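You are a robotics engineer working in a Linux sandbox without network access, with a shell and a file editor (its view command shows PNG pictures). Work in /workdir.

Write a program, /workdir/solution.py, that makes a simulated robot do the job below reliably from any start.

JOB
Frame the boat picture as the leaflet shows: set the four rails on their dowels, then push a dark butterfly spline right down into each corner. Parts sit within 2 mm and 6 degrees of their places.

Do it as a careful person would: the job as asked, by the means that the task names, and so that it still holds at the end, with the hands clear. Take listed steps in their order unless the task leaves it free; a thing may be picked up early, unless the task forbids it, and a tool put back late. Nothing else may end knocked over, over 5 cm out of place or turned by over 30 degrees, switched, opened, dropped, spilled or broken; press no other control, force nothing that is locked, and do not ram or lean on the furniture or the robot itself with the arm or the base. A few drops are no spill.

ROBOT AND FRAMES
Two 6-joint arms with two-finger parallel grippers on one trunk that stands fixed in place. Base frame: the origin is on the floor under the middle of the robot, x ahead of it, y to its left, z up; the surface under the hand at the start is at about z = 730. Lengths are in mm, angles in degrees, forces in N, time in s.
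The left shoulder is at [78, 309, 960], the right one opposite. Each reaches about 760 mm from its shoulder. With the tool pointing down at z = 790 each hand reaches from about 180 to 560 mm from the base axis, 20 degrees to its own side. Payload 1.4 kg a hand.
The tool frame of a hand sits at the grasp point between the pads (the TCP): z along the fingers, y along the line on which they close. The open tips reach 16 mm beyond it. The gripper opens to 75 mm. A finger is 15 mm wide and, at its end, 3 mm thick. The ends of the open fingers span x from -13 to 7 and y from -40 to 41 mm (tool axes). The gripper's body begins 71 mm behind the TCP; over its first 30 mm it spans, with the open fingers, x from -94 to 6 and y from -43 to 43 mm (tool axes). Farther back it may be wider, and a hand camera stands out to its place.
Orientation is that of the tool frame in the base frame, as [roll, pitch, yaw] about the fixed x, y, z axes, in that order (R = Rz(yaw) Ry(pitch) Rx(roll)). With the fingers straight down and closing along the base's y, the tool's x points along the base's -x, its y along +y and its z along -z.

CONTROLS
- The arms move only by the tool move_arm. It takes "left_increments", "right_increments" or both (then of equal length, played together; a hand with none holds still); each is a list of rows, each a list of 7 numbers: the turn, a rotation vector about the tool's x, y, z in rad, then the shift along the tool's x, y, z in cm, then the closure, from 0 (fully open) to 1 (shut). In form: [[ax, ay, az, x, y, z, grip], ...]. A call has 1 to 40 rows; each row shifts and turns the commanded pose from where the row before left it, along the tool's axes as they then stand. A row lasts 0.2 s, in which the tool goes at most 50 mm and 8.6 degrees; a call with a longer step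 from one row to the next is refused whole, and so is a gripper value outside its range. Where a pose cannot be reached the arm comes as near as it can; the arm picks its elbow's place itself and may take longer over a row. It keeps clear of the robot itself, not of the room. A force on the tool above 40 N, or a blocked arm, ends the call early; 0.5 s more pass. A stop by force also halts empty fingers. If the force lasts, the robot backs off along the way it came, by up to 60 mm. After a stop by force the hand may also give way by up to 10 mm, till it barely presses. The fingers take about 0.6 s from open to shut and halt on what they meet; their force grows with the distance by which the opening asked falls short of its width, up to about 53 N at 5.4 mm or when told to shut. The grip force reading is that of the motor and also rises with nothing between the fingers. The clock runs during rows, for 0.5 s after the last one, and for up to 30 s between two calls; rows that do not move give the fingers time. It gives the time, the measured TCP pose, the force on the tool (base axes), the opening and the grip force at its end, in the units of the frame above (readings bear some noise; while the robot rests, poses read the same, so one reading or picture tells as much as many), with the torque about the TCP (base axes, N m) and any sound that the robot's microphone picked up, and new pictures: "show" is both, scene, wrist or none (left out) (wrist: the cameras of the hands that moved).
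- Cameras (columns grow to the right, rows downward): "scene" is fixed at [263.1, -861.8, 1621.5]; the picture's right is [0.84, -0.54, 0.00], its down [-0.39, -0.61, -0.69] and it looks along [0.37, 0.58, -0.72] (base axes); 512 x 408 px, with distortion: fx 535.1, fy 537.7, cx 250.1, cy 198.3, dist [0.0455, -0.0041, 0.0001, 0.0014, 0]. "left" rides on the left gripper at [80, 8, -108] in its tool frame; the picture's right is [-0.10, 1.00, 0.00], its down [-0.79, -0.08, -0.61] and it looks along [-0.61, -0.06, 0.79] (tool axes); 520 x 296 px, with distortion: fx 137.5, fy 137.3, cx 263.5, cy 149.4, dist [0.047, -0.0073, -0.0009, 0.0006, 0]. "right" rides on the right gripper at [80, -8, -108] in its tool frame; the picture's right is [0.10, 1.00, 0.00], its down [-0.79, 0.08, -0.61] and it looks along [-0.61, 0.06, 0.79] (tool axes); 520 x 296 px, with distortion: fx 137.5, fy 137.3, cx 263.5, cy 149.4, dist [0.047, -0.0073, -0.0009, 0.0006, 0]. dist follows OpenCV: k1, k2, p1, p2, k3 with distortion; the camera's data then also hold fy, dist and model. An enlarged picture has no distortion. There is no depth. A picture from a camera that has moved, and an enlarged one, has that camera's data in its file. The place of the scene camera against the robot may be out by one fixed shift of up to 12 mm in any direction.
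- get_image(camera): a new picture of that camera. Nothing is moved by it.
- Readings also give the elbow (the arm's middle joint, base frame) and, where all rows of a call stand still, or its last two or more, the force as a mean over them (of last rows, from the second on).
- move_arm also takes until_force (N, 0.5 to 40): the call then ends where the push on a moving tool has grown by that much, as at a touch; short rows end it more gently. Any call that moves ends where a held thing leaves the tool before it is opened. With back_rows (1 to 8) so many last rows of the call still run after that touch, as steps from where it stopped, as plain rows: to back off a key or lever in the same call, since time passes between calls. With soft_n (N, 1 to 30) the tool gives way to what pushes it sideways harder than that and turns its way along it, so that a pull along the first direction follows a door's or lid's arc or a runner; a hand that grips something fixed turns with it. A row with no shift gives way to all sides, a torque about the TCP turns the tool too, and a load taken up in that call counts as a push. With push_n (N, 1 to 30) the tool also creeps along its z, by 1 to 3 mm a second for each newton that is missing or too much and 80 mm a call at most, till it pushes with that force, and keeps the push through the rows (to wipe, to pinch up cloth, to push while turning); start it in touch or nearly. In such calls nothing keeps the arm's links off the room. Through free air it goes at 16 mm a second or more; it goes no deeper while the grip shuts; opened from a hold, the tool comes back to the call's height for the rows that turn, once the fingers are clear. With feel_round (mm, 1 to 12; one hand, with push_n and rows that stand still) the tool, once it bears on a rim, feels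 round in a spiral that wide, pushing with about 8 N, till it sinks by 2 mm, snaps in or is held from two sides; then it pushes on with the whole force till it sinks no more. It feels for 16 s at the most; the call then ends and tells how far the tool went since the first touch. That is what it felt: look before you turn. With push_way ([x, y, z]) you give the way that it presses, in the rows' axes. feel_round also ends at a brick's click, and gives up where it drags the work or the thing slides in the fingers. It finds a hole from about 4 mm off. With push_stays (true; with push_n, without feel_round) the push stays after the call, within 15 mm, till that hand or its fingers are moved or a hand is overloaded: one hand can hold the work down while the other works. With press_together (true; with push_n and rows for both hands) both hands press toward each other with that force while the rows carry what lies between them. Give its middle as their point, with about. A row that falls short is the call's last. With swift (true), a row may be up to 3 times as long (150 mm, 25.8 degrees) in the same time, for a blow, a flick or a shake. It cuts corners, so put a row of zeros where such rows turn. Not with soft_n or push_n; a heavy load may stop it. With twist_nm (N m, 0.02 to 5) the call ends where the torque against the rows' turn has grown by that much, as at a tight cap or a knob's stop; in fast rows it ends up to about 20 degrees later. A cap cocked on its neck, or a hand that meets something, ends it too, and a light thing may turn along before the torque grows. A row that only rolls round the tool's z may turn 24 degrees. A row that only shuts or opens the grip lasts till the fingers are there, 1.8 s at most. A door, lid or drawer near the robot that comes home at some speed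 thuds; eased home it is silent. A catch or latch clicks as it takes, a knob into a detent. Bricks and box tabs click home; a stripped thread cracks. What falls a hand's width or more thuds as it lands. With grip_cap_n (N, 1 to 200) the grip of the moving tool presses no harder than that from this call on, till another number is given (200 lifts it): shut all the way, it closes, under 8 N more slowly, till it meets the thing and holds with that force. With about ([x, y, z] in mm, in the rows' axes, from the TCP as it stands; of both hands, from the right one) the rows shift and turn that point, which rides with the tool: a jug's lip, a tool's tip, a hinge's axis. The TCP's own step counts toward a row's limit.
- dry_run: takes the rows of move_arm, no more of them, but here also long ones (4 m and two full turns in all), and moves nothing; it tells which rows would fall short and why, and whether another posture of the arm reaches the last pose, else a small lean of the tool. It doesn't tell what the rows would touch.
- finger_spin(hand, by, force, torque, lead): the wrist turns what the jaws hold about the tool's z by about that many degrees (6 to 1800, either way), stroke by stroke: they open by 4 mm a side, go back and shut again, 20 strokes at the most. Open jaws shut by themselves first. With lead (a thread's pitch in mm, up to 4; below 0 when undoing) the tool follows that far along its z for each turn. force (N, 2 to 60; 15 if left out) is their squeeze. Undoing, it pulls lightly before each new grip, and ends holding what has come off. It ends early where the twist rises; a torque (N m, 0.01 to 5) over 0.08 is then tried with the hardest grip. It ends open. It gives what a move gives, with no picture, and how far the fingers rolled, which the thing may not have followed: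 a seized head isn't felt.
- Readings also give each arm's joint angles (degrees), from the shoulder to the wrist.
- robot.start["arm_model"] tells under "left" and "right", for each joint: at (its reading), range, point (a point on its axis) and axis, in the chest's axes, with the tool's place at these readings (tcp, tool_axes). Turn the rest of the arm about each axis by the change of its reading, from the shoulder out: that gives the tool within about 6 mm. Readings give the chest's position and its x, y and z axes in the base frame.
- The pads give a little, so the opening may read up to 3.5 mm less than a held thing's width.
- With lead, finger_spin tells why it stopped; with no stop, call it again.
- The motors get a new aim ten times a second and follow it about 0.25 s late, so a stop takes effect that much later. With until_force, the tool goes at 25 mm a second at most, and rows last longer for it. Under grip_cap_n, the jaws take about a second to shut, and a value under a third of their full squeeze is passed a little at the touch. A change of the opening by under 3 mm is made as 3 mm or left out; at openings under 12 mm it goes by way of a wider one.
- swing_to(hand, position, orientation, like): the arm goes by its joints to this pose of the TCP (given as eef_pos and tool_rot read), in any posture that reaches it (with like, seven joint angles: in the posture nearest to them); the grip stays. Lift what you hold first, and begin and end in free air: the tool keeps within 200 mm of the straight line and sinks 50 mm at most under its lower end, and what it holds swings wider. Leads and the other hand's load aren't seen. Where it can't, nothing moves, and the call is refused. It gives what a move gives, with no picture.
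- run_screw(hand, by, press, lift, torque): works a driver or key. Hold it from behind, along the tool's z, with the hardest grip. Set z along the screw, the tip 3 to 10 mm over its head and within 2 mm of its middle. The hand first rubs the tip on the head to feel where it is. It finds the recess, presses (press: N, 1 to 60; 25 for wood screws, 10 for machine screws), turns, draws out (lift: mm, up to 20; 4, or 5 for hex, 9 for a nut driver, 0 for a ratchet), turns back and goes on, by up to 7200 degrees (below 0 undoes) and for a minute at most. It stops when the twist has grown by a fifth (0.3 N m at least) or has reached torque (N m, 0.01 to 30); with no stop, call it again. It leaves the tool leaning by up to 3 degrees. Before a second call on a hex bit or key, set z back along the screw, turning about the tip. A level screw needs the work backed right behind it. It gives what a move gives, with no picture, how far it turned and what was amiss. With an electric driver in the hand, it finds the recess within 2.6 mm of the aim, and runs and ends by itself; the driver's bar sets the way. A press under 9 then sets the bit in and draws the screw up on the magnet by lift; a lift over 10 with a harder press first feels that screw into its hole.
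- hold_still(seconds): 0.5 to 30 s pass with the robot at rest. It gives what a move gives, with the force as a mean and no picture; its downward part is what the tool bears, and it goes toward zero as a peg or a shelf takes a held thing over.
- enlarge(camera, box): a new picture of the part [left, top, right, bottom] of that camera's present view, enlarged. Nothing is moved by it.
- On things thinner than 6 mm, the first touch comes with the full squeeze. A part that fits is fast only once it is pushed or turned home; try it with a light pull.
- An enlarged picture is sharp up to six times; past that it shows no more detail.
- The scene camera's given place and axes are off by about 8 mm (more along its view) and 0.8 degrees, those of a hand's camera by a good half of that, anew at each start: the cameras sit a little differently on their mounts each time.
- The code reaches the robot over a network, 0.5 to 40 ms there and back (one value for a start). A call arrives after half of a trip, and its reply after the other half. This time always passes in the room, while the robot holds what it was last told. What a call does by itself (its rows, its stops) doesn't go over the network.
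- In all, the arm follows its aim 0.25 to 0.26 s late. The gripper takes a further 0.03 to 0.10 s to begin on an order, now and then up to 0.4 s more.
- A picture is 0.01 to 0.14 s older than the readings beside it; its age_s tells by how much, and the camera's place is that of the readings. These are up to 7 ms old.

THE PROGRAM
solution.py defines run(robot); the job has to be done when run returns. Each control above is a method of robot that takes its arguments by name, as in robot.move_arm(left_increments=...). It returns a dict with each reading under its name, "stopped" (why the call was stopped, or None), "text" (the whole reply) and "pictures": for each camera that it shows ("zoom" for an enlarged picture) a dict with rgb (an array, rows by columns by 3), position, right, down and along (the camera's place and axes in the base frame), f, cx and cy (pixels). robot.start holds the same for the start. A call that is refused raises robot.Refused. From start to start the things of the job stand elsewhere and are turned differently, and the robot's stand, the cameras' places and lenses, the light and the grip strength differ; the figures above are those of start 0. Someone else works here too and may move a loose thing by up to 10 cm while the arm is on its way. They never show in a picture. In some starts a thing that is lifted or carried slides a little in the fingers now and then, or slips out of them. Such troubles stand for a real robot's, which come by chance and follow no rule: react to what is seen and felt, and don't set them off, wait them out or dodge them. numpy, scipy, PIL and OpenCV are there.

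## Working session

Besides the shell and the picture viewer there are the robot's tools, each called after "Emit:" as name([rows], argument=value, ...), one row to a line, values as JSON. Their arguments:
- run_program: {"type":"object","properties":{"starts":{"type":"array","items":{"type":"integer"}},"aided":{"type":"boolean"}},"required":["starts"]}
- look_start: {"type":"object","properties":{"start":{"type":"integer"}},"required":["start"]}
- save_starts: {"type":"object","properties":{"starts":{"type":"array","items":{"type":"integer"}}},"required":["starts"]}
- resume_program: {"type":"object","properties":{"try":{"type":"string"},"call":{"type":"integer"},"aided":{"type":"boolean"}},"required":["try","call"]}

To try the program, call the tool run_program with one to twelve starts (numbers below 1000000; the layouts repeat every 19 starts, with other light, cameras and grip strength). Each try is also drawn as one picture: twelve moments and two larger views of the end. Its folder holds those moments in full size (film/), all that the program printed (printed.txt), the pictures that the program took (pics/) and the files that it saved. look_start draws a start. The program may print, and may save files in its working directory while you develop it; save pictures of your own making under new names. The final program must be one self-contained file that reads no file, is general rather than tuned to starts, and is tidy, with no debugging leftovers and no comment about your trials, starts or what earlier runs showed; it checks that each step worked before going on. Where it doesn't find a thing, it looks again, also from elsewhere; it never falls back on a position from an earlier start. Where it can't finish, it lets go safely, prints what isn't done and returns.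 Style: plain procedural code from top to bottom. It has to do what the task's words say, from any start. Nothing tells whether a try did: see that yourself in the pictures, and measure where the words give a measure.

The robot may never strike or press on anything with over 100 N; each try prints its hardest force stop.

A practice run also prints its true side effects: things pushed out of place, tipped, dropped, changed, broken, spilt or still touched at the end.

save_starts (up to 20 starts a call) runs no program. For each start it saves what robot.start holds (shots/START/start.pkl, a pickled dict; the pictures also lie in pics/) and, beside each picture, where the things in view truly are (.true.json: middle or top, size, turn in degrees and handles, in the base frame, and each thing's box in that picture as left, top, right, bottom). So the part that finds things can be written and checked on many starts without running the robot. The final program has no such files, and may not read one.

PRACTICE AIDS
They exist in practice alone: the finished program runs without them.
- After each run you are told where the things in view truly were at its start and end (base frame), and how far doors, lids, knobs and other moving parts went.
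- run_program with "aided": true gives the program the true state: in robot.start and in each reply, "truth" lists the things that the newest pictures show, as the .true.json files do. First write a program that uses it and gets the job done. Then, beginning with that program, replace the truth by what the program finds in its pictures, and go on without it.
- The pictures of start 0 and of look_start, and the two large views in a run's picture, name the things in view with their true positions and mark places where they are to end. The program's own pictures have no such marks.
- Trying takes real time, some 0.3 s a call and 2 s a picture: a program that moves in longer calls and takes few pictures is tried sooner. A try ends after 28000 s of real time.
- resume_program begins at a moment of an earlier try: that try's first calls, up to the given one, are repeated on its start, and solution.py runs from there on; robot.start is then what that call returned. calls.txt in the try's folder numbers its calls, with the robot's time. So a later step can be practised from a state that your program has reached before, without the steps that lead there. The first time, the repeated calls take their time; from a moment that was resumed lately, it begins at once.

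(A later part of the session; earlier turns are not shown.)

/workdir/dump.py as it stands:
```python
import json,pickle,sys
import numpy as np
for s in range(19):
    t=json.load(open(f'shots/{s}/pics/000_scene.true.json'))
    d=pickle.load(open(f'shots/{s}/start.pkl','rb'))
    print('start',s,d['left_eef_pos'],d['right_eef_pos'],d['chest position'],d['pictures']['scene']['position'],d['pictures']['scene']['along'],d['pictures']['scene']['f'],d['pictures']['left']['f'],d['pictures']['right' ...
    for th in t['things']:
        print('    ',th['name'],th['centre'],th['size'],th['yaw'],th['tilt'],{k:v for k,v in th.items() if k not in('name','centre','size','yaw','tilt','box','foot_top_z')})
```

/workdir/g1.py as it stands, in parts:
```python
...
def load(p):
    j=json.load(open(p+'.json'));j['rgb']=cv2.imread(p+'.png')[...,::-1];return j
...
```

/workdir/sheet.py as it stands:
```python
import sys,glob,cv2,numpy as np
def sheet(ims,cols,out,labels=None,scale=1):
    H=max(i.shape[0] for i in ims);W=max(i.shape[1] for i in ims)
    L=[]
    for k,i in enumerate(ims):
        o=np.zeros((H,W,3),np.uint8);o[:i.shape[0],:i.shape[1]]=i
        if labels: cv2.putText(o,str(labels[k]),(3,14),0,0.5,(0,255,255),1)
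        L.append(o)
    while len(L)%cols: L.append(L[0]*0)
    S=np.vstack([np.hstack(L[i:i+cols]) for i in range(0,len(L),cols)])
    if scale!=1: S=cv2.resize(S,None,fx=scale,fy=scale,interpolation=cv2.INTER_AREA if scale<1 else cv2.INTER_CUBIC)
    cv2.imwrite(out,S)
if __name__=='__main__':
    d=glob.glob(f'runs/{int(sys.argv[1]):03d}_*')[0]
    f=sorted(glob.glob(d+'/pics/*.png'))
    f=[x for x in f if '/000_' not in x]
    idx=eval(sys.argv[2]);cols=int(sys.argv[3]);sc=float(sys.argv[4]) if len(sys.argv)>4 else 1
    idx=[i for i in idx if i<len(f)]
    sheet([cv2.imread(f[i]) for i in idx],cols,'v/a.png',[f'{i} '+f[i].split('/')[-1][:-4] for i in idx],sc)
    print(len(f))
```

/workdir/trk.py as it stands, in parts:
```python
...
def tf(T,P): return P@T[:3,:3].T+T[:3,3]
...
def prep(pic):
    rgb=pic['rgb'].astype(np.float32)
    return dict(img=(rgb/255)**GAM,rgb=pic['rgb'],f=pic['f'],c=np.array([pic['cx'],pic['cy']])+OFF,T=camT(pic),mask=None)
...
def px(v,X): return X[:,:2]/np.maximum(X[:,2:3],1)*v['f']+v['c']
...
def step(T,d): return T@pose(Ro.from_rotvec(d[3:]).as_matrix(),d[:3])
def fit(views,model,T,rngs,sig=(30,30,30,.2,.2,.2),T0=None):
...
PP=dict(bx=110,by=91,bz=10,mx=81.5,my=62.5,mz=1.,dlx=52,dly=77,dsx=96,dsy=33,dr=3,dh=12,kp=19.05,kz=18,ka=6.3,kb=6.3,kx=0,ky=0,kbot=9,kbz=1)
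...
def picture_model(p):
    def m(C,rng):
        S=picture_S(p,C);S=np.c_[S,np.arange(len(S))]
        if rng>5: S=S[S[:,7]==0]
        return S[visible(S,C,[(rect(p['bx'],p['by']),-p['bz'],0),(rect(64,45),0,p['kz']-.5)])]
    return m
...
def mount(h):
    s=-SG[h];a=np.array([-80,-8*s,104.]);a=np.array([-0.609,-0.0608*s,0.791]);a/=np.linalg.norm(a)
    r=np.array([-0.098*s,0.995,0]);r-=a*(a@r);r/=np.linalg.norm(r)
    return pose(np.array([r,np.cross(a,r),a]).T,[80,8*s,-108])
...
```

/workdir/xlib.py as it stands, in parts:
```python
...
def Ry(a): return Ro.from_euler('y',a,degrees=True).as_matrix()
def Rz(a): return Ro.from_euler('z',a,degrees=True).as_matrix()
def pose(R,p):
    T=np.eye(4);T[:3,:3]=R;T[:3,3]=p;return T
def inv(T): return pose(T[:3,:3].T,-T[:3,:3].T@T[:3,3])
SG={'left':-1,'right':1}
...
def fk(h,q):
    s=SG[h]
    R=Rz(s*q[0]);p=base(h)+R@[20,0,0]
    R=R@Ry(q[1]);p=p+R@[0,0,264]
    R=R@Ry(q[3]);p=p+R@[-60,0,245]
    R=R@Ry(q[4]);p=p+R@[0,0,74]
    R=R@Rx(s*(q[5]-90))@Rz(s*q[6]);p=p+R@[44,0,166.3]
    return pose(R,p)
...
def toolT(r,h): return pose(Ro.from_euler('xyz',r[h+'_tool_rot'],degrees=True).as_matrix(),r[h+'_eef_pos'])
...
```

```bash
cd /workdir && python3 dump.py | cut -c1-170 | head -120; ls runs; cat shots/0/pics/000_scene.true.json | head -60
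```

```text
start 0 [279.6, 428.7, 998.4] [292.8, -161.0, 1025.2] [0.2, 0.1, 959.8] [ 263.1 -861.8 1621.5] [ 0.3741  0.5845 -0.72  ] 535.1 137.5 137.5
     boat picture [614.0, -62.0, 744.0] [220.0, 182.0, 28.0] -165.0 0 {}
     long rail [628.0, 230.0, 746.0] [218.0, 28.0, 14.0] -90.0 0 {}
     short rail [553.0, 220.0, 746.0] [180.0, 28.0, 14.0] -87.0 0 {}
     butterfly spline [478.0, 250.0, 751.0] [22.0, 13.0, 24.0] -80.0 0 {}
     butterfly spline [366.0, 134.0, 742.0] [22.0, 13.0, 24.0] 4.0 0 {}
     long rail [614.0, -413.0, 746.0] [218.0, 28.0, 14.0] 98.0 0 {}
     short rail [541.0, -347.0, 746.0] [180.0, 28.0, 14.0] 82.0 0 {}
     butterfly spline [455.0, -240.0, 751.0] [22.0, 13.0, 24.0] 49.0 0 {}
     butterfly spline [458.0, -346.0, 751.0] [22.0, 13.0, 24.0] -131.0 0 {}
     left rail board [548.0, 230.0, 734.0] [250.0, 240.0, 9.0] -90.0 0 {}
     right rail board [534.0, -356.0, 734.0] [250.0, 240.0, 9.0] -101.0 0 {}
start 1 [246.1, 471.2, 1011.1] [323.5, -87.8, 953.8] [-0.1, 0.2, 960.1] [-127.2  873.9 1077.9] [ 0.7116 -0.6743 -0.1973] 526.2 137.5 137.5
     boat picture [552.0, 42.0, 744.0] [220.0, 182.0, 28.0] 86.0 0 {}
     long rail [665.0, 442.0, 744.0] [218.0, 28.0, 14.0] -59.0 8 {}
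     short rail [538.0, 368.0, 746.0] [180.0, 28.0, 14.0] -86.0 0 {}
     butterfly spline [463.0, 397.0, 751.0] [22.0, 13.0, 24.0] -79.0 0 {}
     butterfly spline [415.0, 333.0, 751.0] [22.0, 13.0, 24.0] 113.0 0 {}
     long rail [661.0, -296.0, 744.0] [218.0, 28.0, 14.0] 103.0 11 {}
     short rail [518.0, -257.0, 746.0] [180.0, 28.0, 14.0] -92.0 0 {}
     butterfly spline [440.0, -154.0, 751.0] [22.0, 13.0, 24.0] 65.0 0 {}
     butterfly spline [447.0, -318.0, 751.0] [22.0, 13.0, 24.0] -171.0 0 {}
     right rail board [530.0, -264.0, 734.0] [250.0, 240.0, 9.0] -89.0 0 {}
     left rail board [533.0, 378.0, 734.0] [250.0, 240.0, 9.0] -89.0 0 {}
start 2 [297.5, 559.0, 953.1] [352.9, -486.5, 953.0] [0.0, 0.1, 960.0] [  75.7   14.  2194.6] [ 0.3085 -0.0312 -0.9507] 552.8 137.5 137.5
     boat picture [714.0, 91.0, 744.0] [220.0, 182.0, 28.0] -84.0 0 {}
     long rail [694.0, 408.0, 745.0] [218.0, 28.0, 14.0] 75.0 17 {}
     short rail [569.0, 378.0, 746.0] [180.0, 28.0, 14.0] -95.0 0 {}
     butterfly spline [499.0, 419.0, 751.0] [22.0, 13.0, 24.0] -88.0 0 {}
     butterfly spline [482.0, 302.0, 751.0] [22.0, 13.0, 24.0] -62.0 0 {}
     long rail [646.0, -264.0, 746.0] [218.0, 28.0, 14.0] -64.0 0 {}
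     short rail [548.0, -194.0, 746.0] [180.0, 28.0, 14.0] -88.0 0 {}
     butterfly spline [463.0, -168.0, 751.0] [22.0, 13.0, 24.0] -51.0 0 {}
     butterfly spline [465.0, -217.0, 751.0] [22.0, 13.0, 24.0] -75.0 0 {}
     left rail board [566.0, 389.0, 734.0] [250.0, 240.0, 9.0] -98.0 0 {}
     right rail board [560.0, -217.0, 734.0] [250.0, 240.0, 9.0] -93.0 0 {}
start 3 [263.1, 589.1, 952.6] [293.3, -405.3, 952.0] [0.0, -0.1, 959.8] [ -10.4 -776.7 1082.3] [ 0.6068  0.7678 -0.2057] 551.9 137.5 137.5
     boat picture [535.0, 149.0, 744.0] [220.0, 182.0, 28.0] -101.0 0 {}
     long rail [659.0, 471.0, 744.0] [218.0, 28.0, 14.0] -131.0 7 {}
     short rail [512.0, 447.0, 746.0] [180.0, 28.0, 14.0] 77.0 0 {}
     butterfly spline [454.0, 484.0, 751.0] [22.0, 13.0, 24.0] -85.0 0 {}
     butterfly spline [414.0, 396.0, 751.0] [22.0, 13.0, 24.0] -91.0 0 {}
     long rail [618.0, -203.0, 746.0] [218.0, 28.0, 14.0] 75.0 0 {}
     short rail [548.0, -174.0, 746.0] [180.0, 28.0, 14.0] 78.0 0 {}
     butterfly spline [409.0, -4.0, 742.0] [22.0, 13.0, 24.0] -44.0 0 {}
     butterfly spline [468.0, -183.0, 751.0] [22.0, 13.0, 24.0] -20.0 0 {}
     left rail board [522.0, 457.0, 734.0] [250.0, 240.0, 9.0] -95.0 0 {}
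     right rail board [541.0, -182.0, 734.0] [250.0, 240.0, 9.0] -105.0 0 {}
start 4 [363.7, 207.9, 953.7] [323.1, -84.5, 954.0] [0.1, -0.1, 960.0] [ 100.8 -840.5 1142.4] [ 0.4849  0.8272 -0.2841] 491.5 137.5 137.5
     boat picture [611.0, 89.0, 744.0] [220.0, 182.0, 28.0] 10.0 0 {}
     long rail [628.0, 380.0, 746.0] [218.0, 28.0, 14.0] -90.0 0 {}
     short rail [519.0, 384.0, 746.0] [180.0, 28.0, 14.0] -93.0 0 {}
     butterfly spline [478.0, 400.0, 751.0] [22.0, 13.0, 24.0] -80.0 0 {}
     butterfly spline [382.0, 316.0, 742.0] [22.0, 13.0, 24.0] -53.0 0 {}
     long rail [625.0, -233.0, 746.0] [218.0, 28.0, 14.0] 95.0 0 {}
     short rail [550.0, -229.0, 746.0] [180.0, 28.0, 14.0] 98.0 0 {}
     butterfly spline [355.0, -117.0, 742.0] [22.0, 13.0, 24.0] -74.0 0 {}
     butterfly spline [478.0, -265.0, 751.0] [22.0, 13.0, 24.0] 0.0 0 {}
     left rail board [548.0, 380.0, 734.0] [250.0, 240.0, 9.0] -90.0 0 {}
     right rail board [546.0, -240.0, 734.0] [250.0, 240.0, 9.0] -85.0 0 {}
start 5 [355.1, 176.6, 952.7] [260.0, -87.4, 1011.1] [0.2, -0.1, 960.1] [ 322.2 -727.8 1686.7] [ 0.2801  0.5172 -0.8087] 552.8 137.5 137.5
     boat picture [516.0, 19.0, 744.0] [220.0, 182.0, 28.0] -90.0 0 {}
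     long rail [646.0, 333.0, 746.0] [218.0, 28.0, 14.0] 59.0 0 {}
     short rail [488.0, 391.0, 746.0] [180.0, 28.0, 14.0] -173.0 0 {}
     butterfly spline [437.0, 295.0, 751.0] [22.0, 13.0, 24.0] -23.0 0 {}
     butterfly spline [416.0, 203.0, 751.0] [22.0, 13.0, 24.0] 46.0 0 {}
     long rail [604.0, -277.0, 746.0] [218.0, 28.0, 14.0] 90.0 0 {}
     short rail [529.0, -267.0, 746.0] [180.0, 28.0, 14.0] 93.0 0 {}
     butterfly spline [424.0, -181.0, 751.0] [22.0, 13.0, 24.0] 69.0 0 {}
     butterfly spline [454.0, -297.0, 751.0] [22.0, 13.0, 24.0] -5.0 0 {}
     left rail board [523.0, 297.0, 734.0] [250.0, 240.0, 9.0] -96.0 0 {}
     right rail board [524.0, -277.0, 734.0] [250.0, 240.0, 9.0] -90.0 0 {}
start 6 [350.4, 181.7, 953.7] [317.6, -105.3, 954.0] [0.1, 0.1, 959.8] [ 110.1 -787.3 1480.8] [ 0.4915  0.6381 -0.5927] 537.6 137.5 137.5
     boat picture [579.0, 69.0, 744.0] [220.0, 182.0, 28.0] 80.0 0 {}
     long rail [597.0, 433.0, 746.0] [218.0, 28.0, 14.0] -1.0 0 {}
     short rail [493.0, 290.0, 746.0] [180.0, 28.0, 14.0] -33.0 0 {}
     butterfly spline [463.0, 388.0, 751.0] [22.0, 13.0, 24.0] -79.0 0 {}
     butterfly spline [388.0, 238.0, 742.0] [22.0, 13.0, 24.0] -92.0 0 {}
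     long rail [629.0, -258.0, 746.0] [218.0, 28.0, 14.0] 78.0 0 {}
     short rail [544.0, -257.0, 746.0] [180.0, 28.0, 14.0] 77.0 0 {}
     butterfly spline [457.0, -143.0, 751.0] [22.0, 13.0, 24.0] -170.0 0 {}
     butterfly spline [464.0, -266.0, 751.0] [22.0, 13.0, 24.0] -21.0 0 {}
     left rail board [534.0, 370.0, 734.0] [250.0, 240.0, 9.0] -89.0 0 {}
     right rail board [537.0, -265.0, 734.0] [250.0, 240.0, 9.0] -106.0 0 {}
start 7 [284.3, 570.7, 948.4] [362.1, -471.7, 951.1] [0.2, 0.1, 959.8] [  80.9  102.7 2199.9] [ 0.2864 -0.069  -0.9556] 543.0 137.5 137.5
     boat picture [501.0, 116.0, 744.0] [220.0, 182.0, 28.0] -165.0 0 {}
     long rail [604.0, 444.0, 746.0] [218.0, 28.0, 14.0] 82.0 0 {}
     short rail [534.0, 393.0, 746.0] [180.0, 28.0, 14.0] -77.0 0 {}
     butterfly spline [455.0, 410.0, 751.0] [22.0, 13.0, 24.0] -70.0 0 {}
     butterfly spline [455.0, 315.0, 751.0] [22.0, 13.0, 24.0] -141.0 0 {}
     long rail [628.0, -190.0, 746.0] [218.0, 28.0, 14.0] 90.0 0 {}
     short rail [558.0, -202.0, 746.0] [180.0, 28.0, 14.0] -82.0 0 {}
     butterfly spline [409.0, -91.0, 736.0] [22.0, 13.0, 24.0] -93.0 90 {}
     butterfly spline [479.0, -185.0, 751.0] [22.0, 13.0, 24.0] 179.0 0 {}
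     left rail board [528.0, 402.0, 734.0] [250.0, 240.0, 9.0] -80.0 0 {}
     right rail board [548.0, -190.0, 734.0] [250.0, 240.0, 9.0] -90.0 0 {}
start 8 [322.0, 96.0, 953.5] [351.1, -182.0, 953.7] [0.1, -0.0, 959.9] [ -81.8  544.5 1978.8] [ 0.4394 -0.4021 -0.8033] 552.8 137.5 137.5
     boat picture [622.0, 4.0, 744.0] [220.0, 182.0, 28.0] -38.0 0 {}
     long rail [615.0, 299.0, 746.0] [218.0, 28.0, 14.0] -103.0 0 {}
     short rail [532.0, 329.0, 746.0] [180.0, 28.0, 14.0] 89.0 0 {}
     butterfly spline [473.0, 353.0, 751.0] [22.0, 13.0, 24.0] -93.0 0 {}
     butterfly spline [423.0, 255.0, 751.0] [22.0, 13.0, 24.0] 4.0 0 {}
     long rail [602.0, -362.0, 746.0] [218.0, 28.0, 14.0] 60.0 0 {}
     short rail [512.0, -288.0, 746.0] [180.0, 28.0, 14.0] 90.0 0 {}
     butterfly spline [425.0, -251.0, 751.0] [22.0, 13.0, 24.0] -146.0 0 {}
     butterfly spline [431.0, -351.0, 751.0] [22.0, 13.0, 24.0] -111.0 0 {}
     right rail board [507.0, -298.0, 734.0] [250.0, 240.0, 9.0] -93.0 0 {}
     left rail board [537.0, 317.0, 734.0] [250.0, 240.0, 9.0] -103.0 0 {}
start 9 [323.4, 527.7, 952.9] [311.9, -123.1, 953.6] [0.1, -0.2, 960.0] [ 394.1 -915.1 1232.2] [ 0.162   0.8896 -0.427 ] 526.0 137.5 137.5
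     boat picture [610.0, 62.0, 744.0] [220.0, 182.0, 28.0] -5.0 0 {}
     long rail [620.0, 342.0, 746.0] [218.0, 28.0, 14.0] -84.0 0 {}
     short rail [547.0, 325.0, 746.0] [180.0, 28.0, 14.0] -81.0 0 {}
     butterfly spline [473.0, 328.0, 751.0] [22.0, 13.0, 24.0] -26.0 0 {}
     butterfly spline [412.0, 205.0, 736.0] [22.0, 13.0, 24.0] -92.0 90 {}
     long rail [611.0, -311.0, 746.0] [218.0, 28.0, 14.0] -79.0 0 {}
     short rail [506.0, -314.0, 746.0] [180.0, 28.0, 14.0] 98.0 0 {}
     butterfly spline [429.0, -147.0, 751.0] [22.0, 13.0, 24.0] -142.0 0 {}
     butterfly spline [445.0, -300.0, 751.0] [22.0, 13.0, 24.0] -21.0 0 {}
     right rail board [521.0, -263.0, 734.0] [250.0, 240.0, 9.0] -92.0 0 {}
     left rail board [541.0, 334.0, 734.0] [250.0, 240.0, 9.0] -84.0 0 {}
002_start2
003_start5
004_start5
005_start3
006_start10
006_start24
006_start5
{"time_s": 0.0, "things": [{"name": "boat picture", "centre": [614.0, -62.0, 744.0], "size": [220.0, 182.0, 28.0], "yaw": -165.0, "tilt": 0, "foot_top_z": [730.0, 758.0], "box": [131, 155, 254, 246]}, {"name": "long rail", "centre": [628.0, 230.0, 746.0], "size": [218.0, 28.0, 14.0], "yaw": -90.0, "tilt": 0, "foot_top_z": [739.0, 753.0], "box": [124, 104, 164, 151]}, {"name": "short rail", "centre": [553.0, 220.0, 746.0], "size": [180.0, 28.0, 14.0], "yaw": -87.0, "tilt": 0, "foot_top_z": [739.0, 753.0], "box": [101, 118, 137, 160]}, {"name": "butterfly spline", "centre": [478.0, 250.0, 751.0], "size": [22.0, 13.0, 24.0], "yaw": -80.0, "tilt": 0, "foot_top_z": [739.0, 763.0], "box": [83, 132, 94, 145]}, {"name": "butterfly spline", "centre": [366.0, 134.0, 742.0], "size": [22.0, 13.0, 24.0], "yaw": 4.0, "tilt": 0, "foot_top_z": [730.0, 754.0], "box": [57, 181, 67, 191]}, {"name": "long rail", "centre": [614.0, -413.0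, 746.0], "size": [218.0, 28.0, 14.0], "yaw": 98.0, "tilt": 0, "foot_top_z": [739.0, 753.0], "box": [246, 265, 325, 343]}, {"name": "short rail", "centre": [541.0, -347.0, 746.0], "size": [180.0, 28.0, 14.0], "yaw": 82.0, "tilt": 0, "foot_top_z": [739.0, 753.0], "box": [211, 259, 254, 335]}, {"name": "butterfly spline", "centre": [455.0, -240.0, 751.0], "size": [22.0, 13.0, 24.0], "yaw": 49.0, "tilt": 0, "foot_top_z": [739.0, 763.0], "box": [159, 269, 170, 285]}, {"name": "butterfly spline", "centre": [458.0, -346.0, 751.0], "size": [22.0, 13.0, 24.0], "yaw": -131.0, "tilt": 0, "foot_top_z": [739.0, 763.0], "box": [185, 307, 195, 323]}, {"name": "left rail board", "centre": [548.0, 230.0, 734.0], "size": [250.0, 240.0, 9.0], "yaw": -90.0, "tilt": 0, "foot_top_z": [730.0, 739.0], "box": [68, 98, 181, 185]}, {"name": "right rail board", "centre": [534.0, -356.0, 734.0], "size": [250.0, 240.0, 9.0], "yaw": -101.0, "tilt": 0, "foot_top_z": [730.0, 739.0], "box": [152, 241, 312, 386]}]}Exception ignored on flushing sys.stdout:
BrokenPipeError: [Errno 32] Broken pipe
```

View /workdir/start0/pics/000_scene.png

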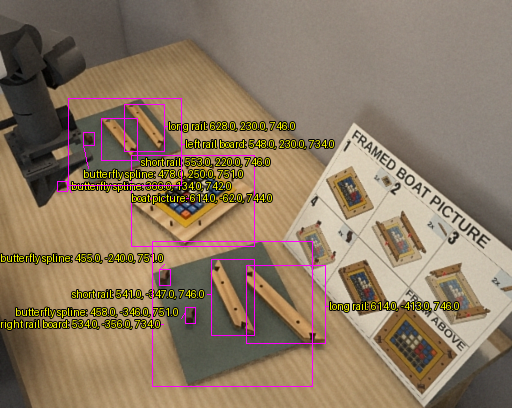

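```bash
cd /workdir && python3 - <<'E'
import re
s=open('trk.py').read()
s+='''
PP.update(bz=10.95,mx=82.0,my=63.2,mz=2.2,dlx=52.1,dly=77.1,dsx=96,dsy=33.05,dr=2.95,dh=13.57,kp=19.24,kz=12.85,ka=6.52,kb=6.94)
FP={'x0':4.5,'t0':2.87,'z0':16,'x1':5.13,'y1':7.59,'z1':-12.63,'x2':5.45,'y2':23.87,'z2':-52,'xb':-10.42,'zb':11.81,'yb':-0.27,'xc':-49.07,'yc':1.78,'zc':-35,'xa':3.63,'za':15.95,'ya':0.12}
'''
open('trk.py','w').write(s)
E
cat g3.py; python3 - <<'E'
import pickle
log=pickle.load(open('/workdir/runs/006_start5/log.pkl','rb'))
print(len(log))
for n,k,r in log[:8]: print(n,list(k),list(r))
print(log[3][2]['text'])
print({k:v for k,v in log[4][2]['pictures'].get('zoom',{}).items() if k!='rgb'})
E
```

```text
from ba import *
import trk
log=pickle.load(open('runs/004_start5/log.pkl','rb'))
Z=[r['pictures']['zoom'] for n,k,r in log if n=='enlarge']
for gam in(1,2.2):
  trk.GAM=gam
  To=pose(Rz(-90),[516,19,740]);m=picture_model(PP);G=[]
  for i in range(0,22,2):
    vs=[prep(Z[i]),prep(Z[i+1])]+([prep(Z[22])] if i==20 else [])
    T,info=fit(vs[:1],m,To,[25,20,12,8,6,4,3])
    G.append([vs,T])
  N='bx by bz mx my mz dlx dly dsy dr dh kp kz ka kb kx ky'.split()
  bundle(G,picture_S,picture_model,PP,N,[3,3,2,2,2,1.5,1.5,1.5,1.5,1.5,1.5],False)
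  bundle(G,picture_S,picture_model,PP,N,[1.5])
162
start [] ['stopped', 'text', 't', 'left_eef_pos', 'left_tool_rot', 'left_contact_force', 'left_wrist_torque', 'left_gripper_width', 'left_finger_force', 'left_joint angles', 'left_elbow', 'right_eef_pos', 'right_tool_rot', 'right_contact_force', 'right_wrist_torque', 'right_gripper_width', 'right_finger_force', 'right_joint angles', 'right_elbow', 'chest position', 'chest axes', 'truth', 'pictures', 'arm_model']
move_arm ['right_increments'] ['stopped', 'text', 't', 'left_eef_pos', 'left_tool_rot', 'left_contact_force', 'left_wrist_torque', 'left_gripper_width', 'left_finger_force', 'left_joint angles', 'left_elbow', 'right_eef_pos', 'right_tool_rot', 'right_contact_force', 'right_wrist_torque', 'right_gripper_width', 'right_finger_force', 'right_joint angles', 'right_elbow', "right joints allow a turn about the tool's z of", 'chest position', 'chest axes', 'truth', 'pictures']
move_arm ['left_increments'] ['stopped', 'text', 't', 'left_eef_pos', 'left_tool_rot', 'left_contact_force', 'left_mean force', 'left_wrist_torque', 'left_gripper_width', 'left_finger_force', 'left_joint angles', 'left_elbow', 'right_eef_pos', 'right_tool_rot', 'right_contact_force', 'right_mean force', 'right_wrist_torque', 'right_gripper_width', 'right_finger_force', 'right_joint angles', 'right_elbow', "left joints allow a turn about the tool's z of", 'chest position', 'chest axes', 'truth', 'pictures']
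enlarge ['camera', 'box'] ['stopped', 'text', '1.73 times; it has an f, cx and cy of its own', 'truth', 'pictures']
move_arm ['left_increments'] ['stopped', 'text', 't', 'left_eef_pos', 'left_tool_rot', 'left_contact_force', 'left_mean force', 'left_wrist_torque', 'left_gripper_width', 'left_finger_force', 'left_joint angles', 'left_elbow', 'right_eef_pos', 'right_tool_rot', 'right_contact_force', 'right_mean force', 'right_wrist_torque', 'right_gripper_width', 'right_finger_force', 'right_joint angles', 'right_elbow', "left joints allow a turn about the tool's z of", 'chest position', 'chest axes', 'truth', 'pictures']
enlarge ['camera', 'box'] ['stopped', 'text', '1.73 times; it has an f, cx and cy of its own', 'truth', 'pictures']
move_arm ['left_increments'] ['stopped', 'text', 't', 'left_eef_pos', 'left_tool_rot', 'left_contact_force', 'left_mean force', 'left_wrist_torque', 'left_gripper_width', 'left_finger_force', 'left_joint angles', 'left_elbow', 'right_eef_pos', 'right_tool_rot', 'right_contact_force', 'right_mean force', 'right_wrist_torque', 'right_gripper_width', 'right_finger_force', 'right_joint angles', 'right_elbow', "left joints allow a turn about the tool's z of", 'chest position', 'chest axes', 'truth', 'pictures']
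enlarge ['camera', 'box'] ['stopped', 'text', '1.73 times; it has an f, cx and cy of its own', 'truth', 'pictures']
1.73 times; it has an f, cx and cy of its own
{}
```

```bash
cd /workdir && python3 sheet.py 6 "range(0,72,4)" 3 0.8; ls runs/006*/pics | head -5
```

```text
72
runs/006_start10/pics:
000_left.json
000_left.png
000_right.json
000_right.png
```

View /workdir/v/a.png

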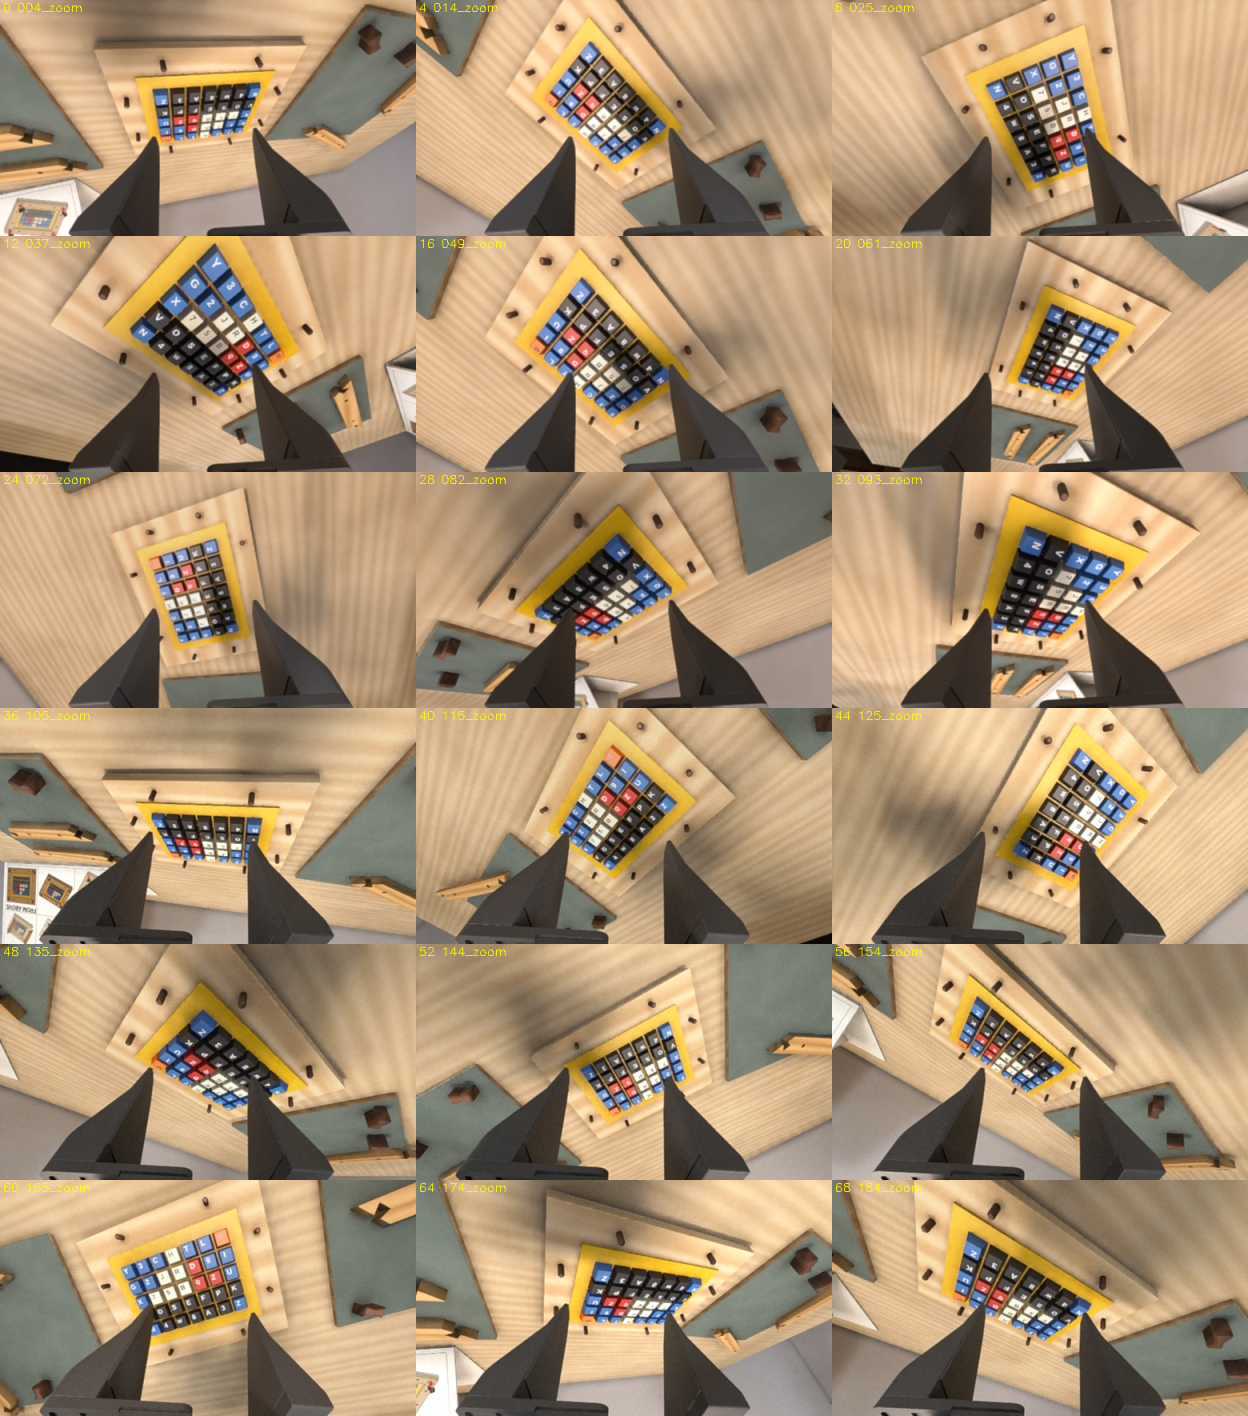

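```bash
cd /workdir && cat > g8.py <<'E'
from trk import *
import sys
def fmask(v,h,w,T=np.eye(4),pad=3):
    m=np.zeros(v['img'].shape[:2],np.uint8);Tc=inv(mount(h))@T
    for sg in(1,-1):
        V=np.array([(4.5,0,16),(4.5,3,16),(-10.4,0,12),(5,7.6,-12.6),(5.5,24,-52),(5.5,0,-70),(-49,0,-35),(-70,0,-70),(5.5,26,-70)],float);V[:,1]=sg*(V[:,1]+w/2)
        u=px(v,tf(Tc,V));cv2.fillConvexPoly(m,cv2.convexHull(u.astype(np.int32)),1)
    return cv2.dilate(m,np.ones((2*pad+1,)*2,np.uint8))
out={}
for st,(x,y,yaw) in {5:(516,19,-90),24:(516,19,-90),10:(533,29,154)}.items():
    log=pickle.load(open(f'runs/006_start{st}/log.pkl','rb'))
    To=pose(Rz(yaw),[x,y,743]);m=picture_model(PP);D={'left':[],'right':[]};last=None;prev=None
    for n,k,r in log:
        if 't' in r: last=r
        if n!='enlarge': continue
        h=k['camera'];v=prep(r['pictures']['zoom']);v['mask']=fmask(v,h,75,pad=10)
        best=None
        for tr in range(12):
            T0=To.copy()
            if tr: T0=step(T0,np.r_[np.random.normal(0,12,2),0,0,0,np.random.normal(0,.05)])
            T,info=fit([v],m,T0,[30,25,20,12,8,6,6,4,3,2,2])
            if best is None or info['score']>best[1]['score']: best=T,info
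            if info['score']>.62: break
        T,info=best
        Ttrue=To@inv(T)@v['T']
        D[h].append(dict(q=np.array(last[h+'_joint angles']),cam=v['T'],true=Ttrue,tool=toolT(last,h),score=info['score'],A=info['A']))
    out[st]=D
    for h in D: print(st,h,np.round([d['score'] for d in D[h]],2))
pickle.dump(out,open('v/calib.pkl','wb'))
E
time python3 g8.py
```

```text
5 left [0.91 0.88 0.88 0.95 0.94 0.94 0.91 0.9  0.91 0.93 0.93 0.93 0.94 0.91 0.92 0.92 0.96 0.96 0.91 0.93 0.9  0.92 0.91 0.9  0.89 0.89 0.94 0.91 0.93 0.93 0.9
 0.91 0.89 0.9  0.88 0.91]
5 right [0.92 0.92 0.94 0.93 0.93 0.93 0.93 0.92 0.91 0.89 0.94 0.92 0.9  0.93 0.96 0.85 0.92 0.91 0.8  0.91 0.91 0.89 0.94 0.93 0.94 0.92 0.92 0.93 0.7  0.7  0.96
 0.91 0.93 0.95 0.91 0.91]
24 left [0.92 0.91 0.91 0.95 0.96 0.96 0.94 0.91 0.94 0.96 0.95 0.95 0.96 0.94 0.94 0.94 0.96 0.97 0.94 0.96 0.94 0.94 0.91 0.91 0.93 0.94 0.95 0.94 0.94 0.95 0.91
 0.94 0.91 0.91 0.91 0.9 ]
24 right [0.88 0.93 0.95 0.92 0.94 0.94 0.92 0.92 0.93 0.89 0.93 0.94 0.92 0.93 0.96 0.9  0.91 0.9  0.91 0.92 0.91 0.91 0.94 0.93 0.95 0.93 0.92 0.92 0.9  0.91 0.96
 0.92 0.92 0.96 0.9  0.91]
10 left [0.9  0.95 0.93 0.99 0.94 0.94 0.95 0.93 0.95 0.97 0.86 0.85 0.94 0.95 0.95 0.94 0.96 0.96 0.97 0.94 0.92 0.92 0.92 0.92 0.95 0.92 0.92 0.91 0.95 0.95 0.94
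 0.9  0.91 0.91 0.95 0.95]
10 right [0.95 0.91 0.95 0.93 0.88 0.89 0.91 0.87 0.93 0.89 0.94 0.95 0.88 0.94 0.95 0.93 0.9  0.91 0.89 0.93 0.9  0.98 0.95 0.96 0.88 0.93 0.96 0.96 0.92 0.94 0.93
 0.87 0.89 0.96 0.94 0.93]
real	0m26.224s
user	0m26.249s
sys	0m0.123s
```

```bash
cd /workdir && cat > g9.py <<'E'
from trk import *
from scipy.optimize import least_squares
out=pickle.load(open('v/calib.pkl','rb'))
def vec(T): return np.r_[T[:3,3],np.degrees(Ro.from_matrix(T[:3,:3]).as_rotvec())]
def mk(x): return pose(Ro.from_rotvec(np.radians(x[3:])).as_matrix(),x[:3])
J=[0,1,3,4,5,6]
def grav(h,q):
    # torque-like feature: d(height of mass points)/dq
    def H(q):
        s=SG[h];R=Ry(q[1]);p1=R@[0,0,264];R2=R@Ry(q[3]);p2=p1+R2@[-60,0,245];T=fk(h,q)
        return 1.2*p1[2]*.5+1.0*(p1[2]+p2[2])/2+.5*p2[2]+1.0*((T@[-20,0,-100,1])[2]-960)
    g=np.zeros(7)
    for j in J:
        d=np.zeros(7);d[j]=1;g[j]=(H(q+d)-H(q-d))/2
    return g/10
for st,D in out.items():
  for h,L in D.items():
    M=inv(L[0]['tool'])@L[0]['cam']
    raw=np.array([vec(inv(d['cam'])@d['true']) for d in L])
    print(st,h,'raw',raw.mean(0),raw.std(0))
    for mode in('off','off+grav','off+grav+back'):
        def res(x,full=False):
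            o=[]
            for i,d in enumerate(L):
                q=d['q'].copy();q[J]+=x[:6]
                if 'grav' in mode: q[J]+=x[18:24]*d.setdefault('g',grav(h,d['q']))[J]
                if 'back' in mode and i: q[J]+=x[24:30]*np.sign(d['q']-L[i-1]['q'])[J]*(i%6!=5)
                T=mk(x[12:18])@pose(np.eye(3),[-520,0,-740])@fk(h,q)@mk(x[6:12])
                T=pose(np.eye(3),[520,0,740])@T
                Tt=d['true']@inv(M)
                o.append(np.r_[T[:3,3]-Tt[:3,3],np.degrees(Ro.from_matrix(T[:3,:3]@Tt[:3,:3].T).as_rotvec())])
            o=np.array(o)
            if full: return o
            return np.r_[(o/[1,1,1,.3,.3,.3]).ravel(),x[:6]/3,x[6:12]/[4,4,4,.5,.5,.5],x[12:18]/[.5,.5,.5,.05,.05,.3],x[18:]/3]
        r=least_squares(res,np.zeros(30),loss='soft_l1');o=res(r.x,True)
        print('   ',mode,'rms',o.std(0),'off',r.x[:6],'mnt',r.x[6:12],'g',r.x[18:24],'b',r.x[24:])
E
time python3 g9.py
```

```text
5 left raw [-3.79 -5.67 -3.31 -0.31  2.04 -2.63] [2.55 3.44 1.61 0.76 0.3  0.21]
    off rms [0.73 0.91 0.82 0.13 0.2  0.16] off [-0.57 -0.23  0.89 -0.48 -0.93  2.87] mnt [ 4.65  2.6  -1.05 -0.41 -0.29 -0.09] g [0. 0. 0. 0. 0. 0.] b [0. 0. 0. 0. 0. 0.]
    off+grav rms [0.71 0.92 0.79 0.09 0.16 0.16] off [-0.58 -0.67  0.29 -0.41 -0.94  2.85] mnt [ 5.15  2.6   0.19 -0.43 -0.12 -0.09] g [-0.   -0.11 -0.75 -0.75 -4.81 -0.47] b [0. 0. 0. 0. 0. 0.]
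    off+grav+back rms [0.53 0.64 0.57 0.07 0.15 0.12] off [-0.61 -0.55  0.08 -0.37 -0.97  2.83] mnt [ 5.04  2.7  -1.33 -0.43 -0.15 -0.09] g [-0.   -0.22 -0.64 -0.44 -4.22  0.21] b [-0.13 -0.07 -0.01  0.   -0.07 -0.06]
5 right raw [-5.27 -3.07  0.62  0.52  2.6  -4.25] [0.83 2.51 1.93 1.33 1.19 0.95]
    off rms [0.87 0.86 0.97 0.13 0.55 0.17] off [ 0.02  0.76 -0.75  1.57  0.62 -4.72] mnt [ 2.14  5.43  0.1   0.08 -0.2  -0.11] g [0. 0. 0. 0. 0. 0.] b [0. 0. 0. 0. 0. 0.]
    off+grav rms [0.81 0.87 1.02 0.12 0.49 0.17] off [ 0.    1.42 -2.02  1.74  0.65 -4.69] mnt [ 2.51  5.47  0.9   0.05 -0.1  -0.11] g [ 0.    0.26 -0.91 -3.8  -2.49 -0.42] b [0. 0. 0. 0. 0. 0.]
    off+grav+back rms [0.74 0.63 0.74 0.11 0.51 0.12] off [-0.06  0.89 -1.76  1.59  0.56 -4.73] mnt [ 2.18  5.47  0.09  0.06 -0.14 -0.11] g [-0.   -0.02 -0.74 -3.03 -1.55  0.76] b [-0.11 -0.08 -0.   -0.03 -0.08 -0.06]
24 left raw [ -7.1   -2.81 -11.65   0.34   1.75  -2.75] [3.01 4.04 1.83 0.66 0.28 0.19]
    off rms [0.8  0.93 0.9  0.13 0.18 0.17] off [-0.6  -0.31  0.89 -0.43 -0.94  2.88] mnt [ 8.57 -0.43 -7.92 -0.17  0.35 -0.05] g [0. 0. 0. 0. 0. 0.] b [0. 0. 0. 0. 0. 0.]
    off+grav rms [0.79 0.94 0.86 0.1  0.15 0.17] off [-0.6  -0.77  0.59 -0.36 -0.95  2.87] mnt [ 9.02 -0.43 -6.8  -0.19  0.5  -0.05] g [ 0.   -0.13 -0.4  -0.69 -4.56 -0.52] b [0. 0. 0. 0. 0. 0.]
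    off+grav+back rms [0.63 0.65 0.59 0.08 0.13 0.11] off [-0.64 -0.61  0.3  -0.34 -0.98  2.86] mnt [ 8.87 -0.33 -8.65 -0.19  0.47 -0.05] g [ 0.   -0.25 -0.33 -0.34 -3.79  0.04] b [-0.14 -0.1  -0.03 -0.02 -0.08 -0.04]
24 right raw [-7.13  1.53  1.19  0.83  2.47 -4.47] [0.76 1.61 1.9  1.1  1.09 0.89]
    off rms [0.68 0.79 0.79 0.14 0.16 0.17] off [ 0.09  0.58 -0.32  1.29  0.65 -4.77] mnt [-1.62  3.21 -2.22  0.17  0.09 -0.1 ] g [0. 0. 0. 0. 0. 0.] b [0. 0. 0. 0. 0. 0.]
    off+grav rms [0.58 0.8  0.76 0.13 0.12 0.17] off [ 0.04  1.11 -1.57  1.39  0.65 -4.78] mnt [-1.29  3.27 -1.45  0.15  0.18 -0.1 ] g [ 0.    0.21 -0.98 -3.59 -2.18 -0.7 ] b [0. 0. 0. 0. 0. 0.]
    off+grav+back rms [0.47 0.51 0.61 0.11 0.11 0.11] off [ 0.01  0.98 -1.46  1.36  0.63 -4.78] mnt [-1.61  3.3  -2.32  0.16  0.13 -0.1 ] g [ 0.    0.08 -0.77 -2.87 -1.01  0.57] b [-0.12 -0.06 -0.02 -0.05 -0.11 -0.07]
10 left raw [ 3.1  -3.61  1.35 -0.31 -0.45  0.92] [2.28 2.81 1.52 0.45 0.72 0.47]
    off rms [0.65 0.8  0.72 0.16 0.15 0.14] off [ 0.12  0.35 -0.28 -1.    0.14 -0.92] mnt [1.34 2.1  1.28 0.01 0.11 0.  ] g [0. 0. 0. 0. 0. 0.] b [0. 0. 0. 0. 0. 0.]
    off+grav rms [0.66 0.82 0.68 0.12 0.13 0.13] off [ 0.13 -0.04 -0.57 -0.99  0.11 -0.91] mnt [1.76 2.06 2.32 0.   0.26 0.  ] g [-0.   -0.07 -0.53 -0.21 -4.11 -1.28] b [0. 0. 0. 0. 0. 0.]
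    off+grav+back rms [0.6  0.6  0.46 0.1  0.12 0.1 ] off [ 0.09  0.15 -1.06 -0.94  0.12 -0.91] mnt [1.68 2.18 0.98 0.   0.21 0.  ] g [-0.   -0.17 -0.63 -0.15 -3.13 -0.39] b [-0.1  -0.08 -0.   -0.01 -0.08 -0.07]
10 right raw [-7.3   2.6  -5.    2.    1.35 -2.15] [2.96 2.55 3.06 1.21 1.49 1.3 ]
    off rms [0.81 0.93 0.66 0.16 0.13 0.15] off [ 0.07  0.36 -0.41  2.65  0.65 -2.3 ] mnt [ 2.48  0.23 -4.72 -0.04  0.63 -0.05] g [0. 0. 0. 0. 0. 0.] b [0. 0. 0. 0. 0. 0.]
    off+grav rms [0.81 0.95 0.66 0.12 0.1  0.15] off [ 0.03  0.55 -0.33  2.75  0.66 -2.3 ] mnt [ 2.84  0.23 -3.48 -0.03  0.71 -0.05] g [ 0.    0.08  0.47 -3.72 -3.05 -1.24] b [0. 0. 0. 0. 0. 0.]
    off+grav+back rms [0.53 0.63 0.52 0.11 0.1  0.1 ] off [-0.02  0.7  -0.34  2.76  0.66 -2.3 ] mnt [ 2.57  0.24 -5.12 -0.02  0.67 -0.05] g [ 0.   -0.01  0.72 -2.2  -1.72  0.16] b [-0.13 -0.06 -0.02 -0.05 -0.11 -0.07]
real	4m25.082s
user	4m25.034s
sys	0m0.072s
```

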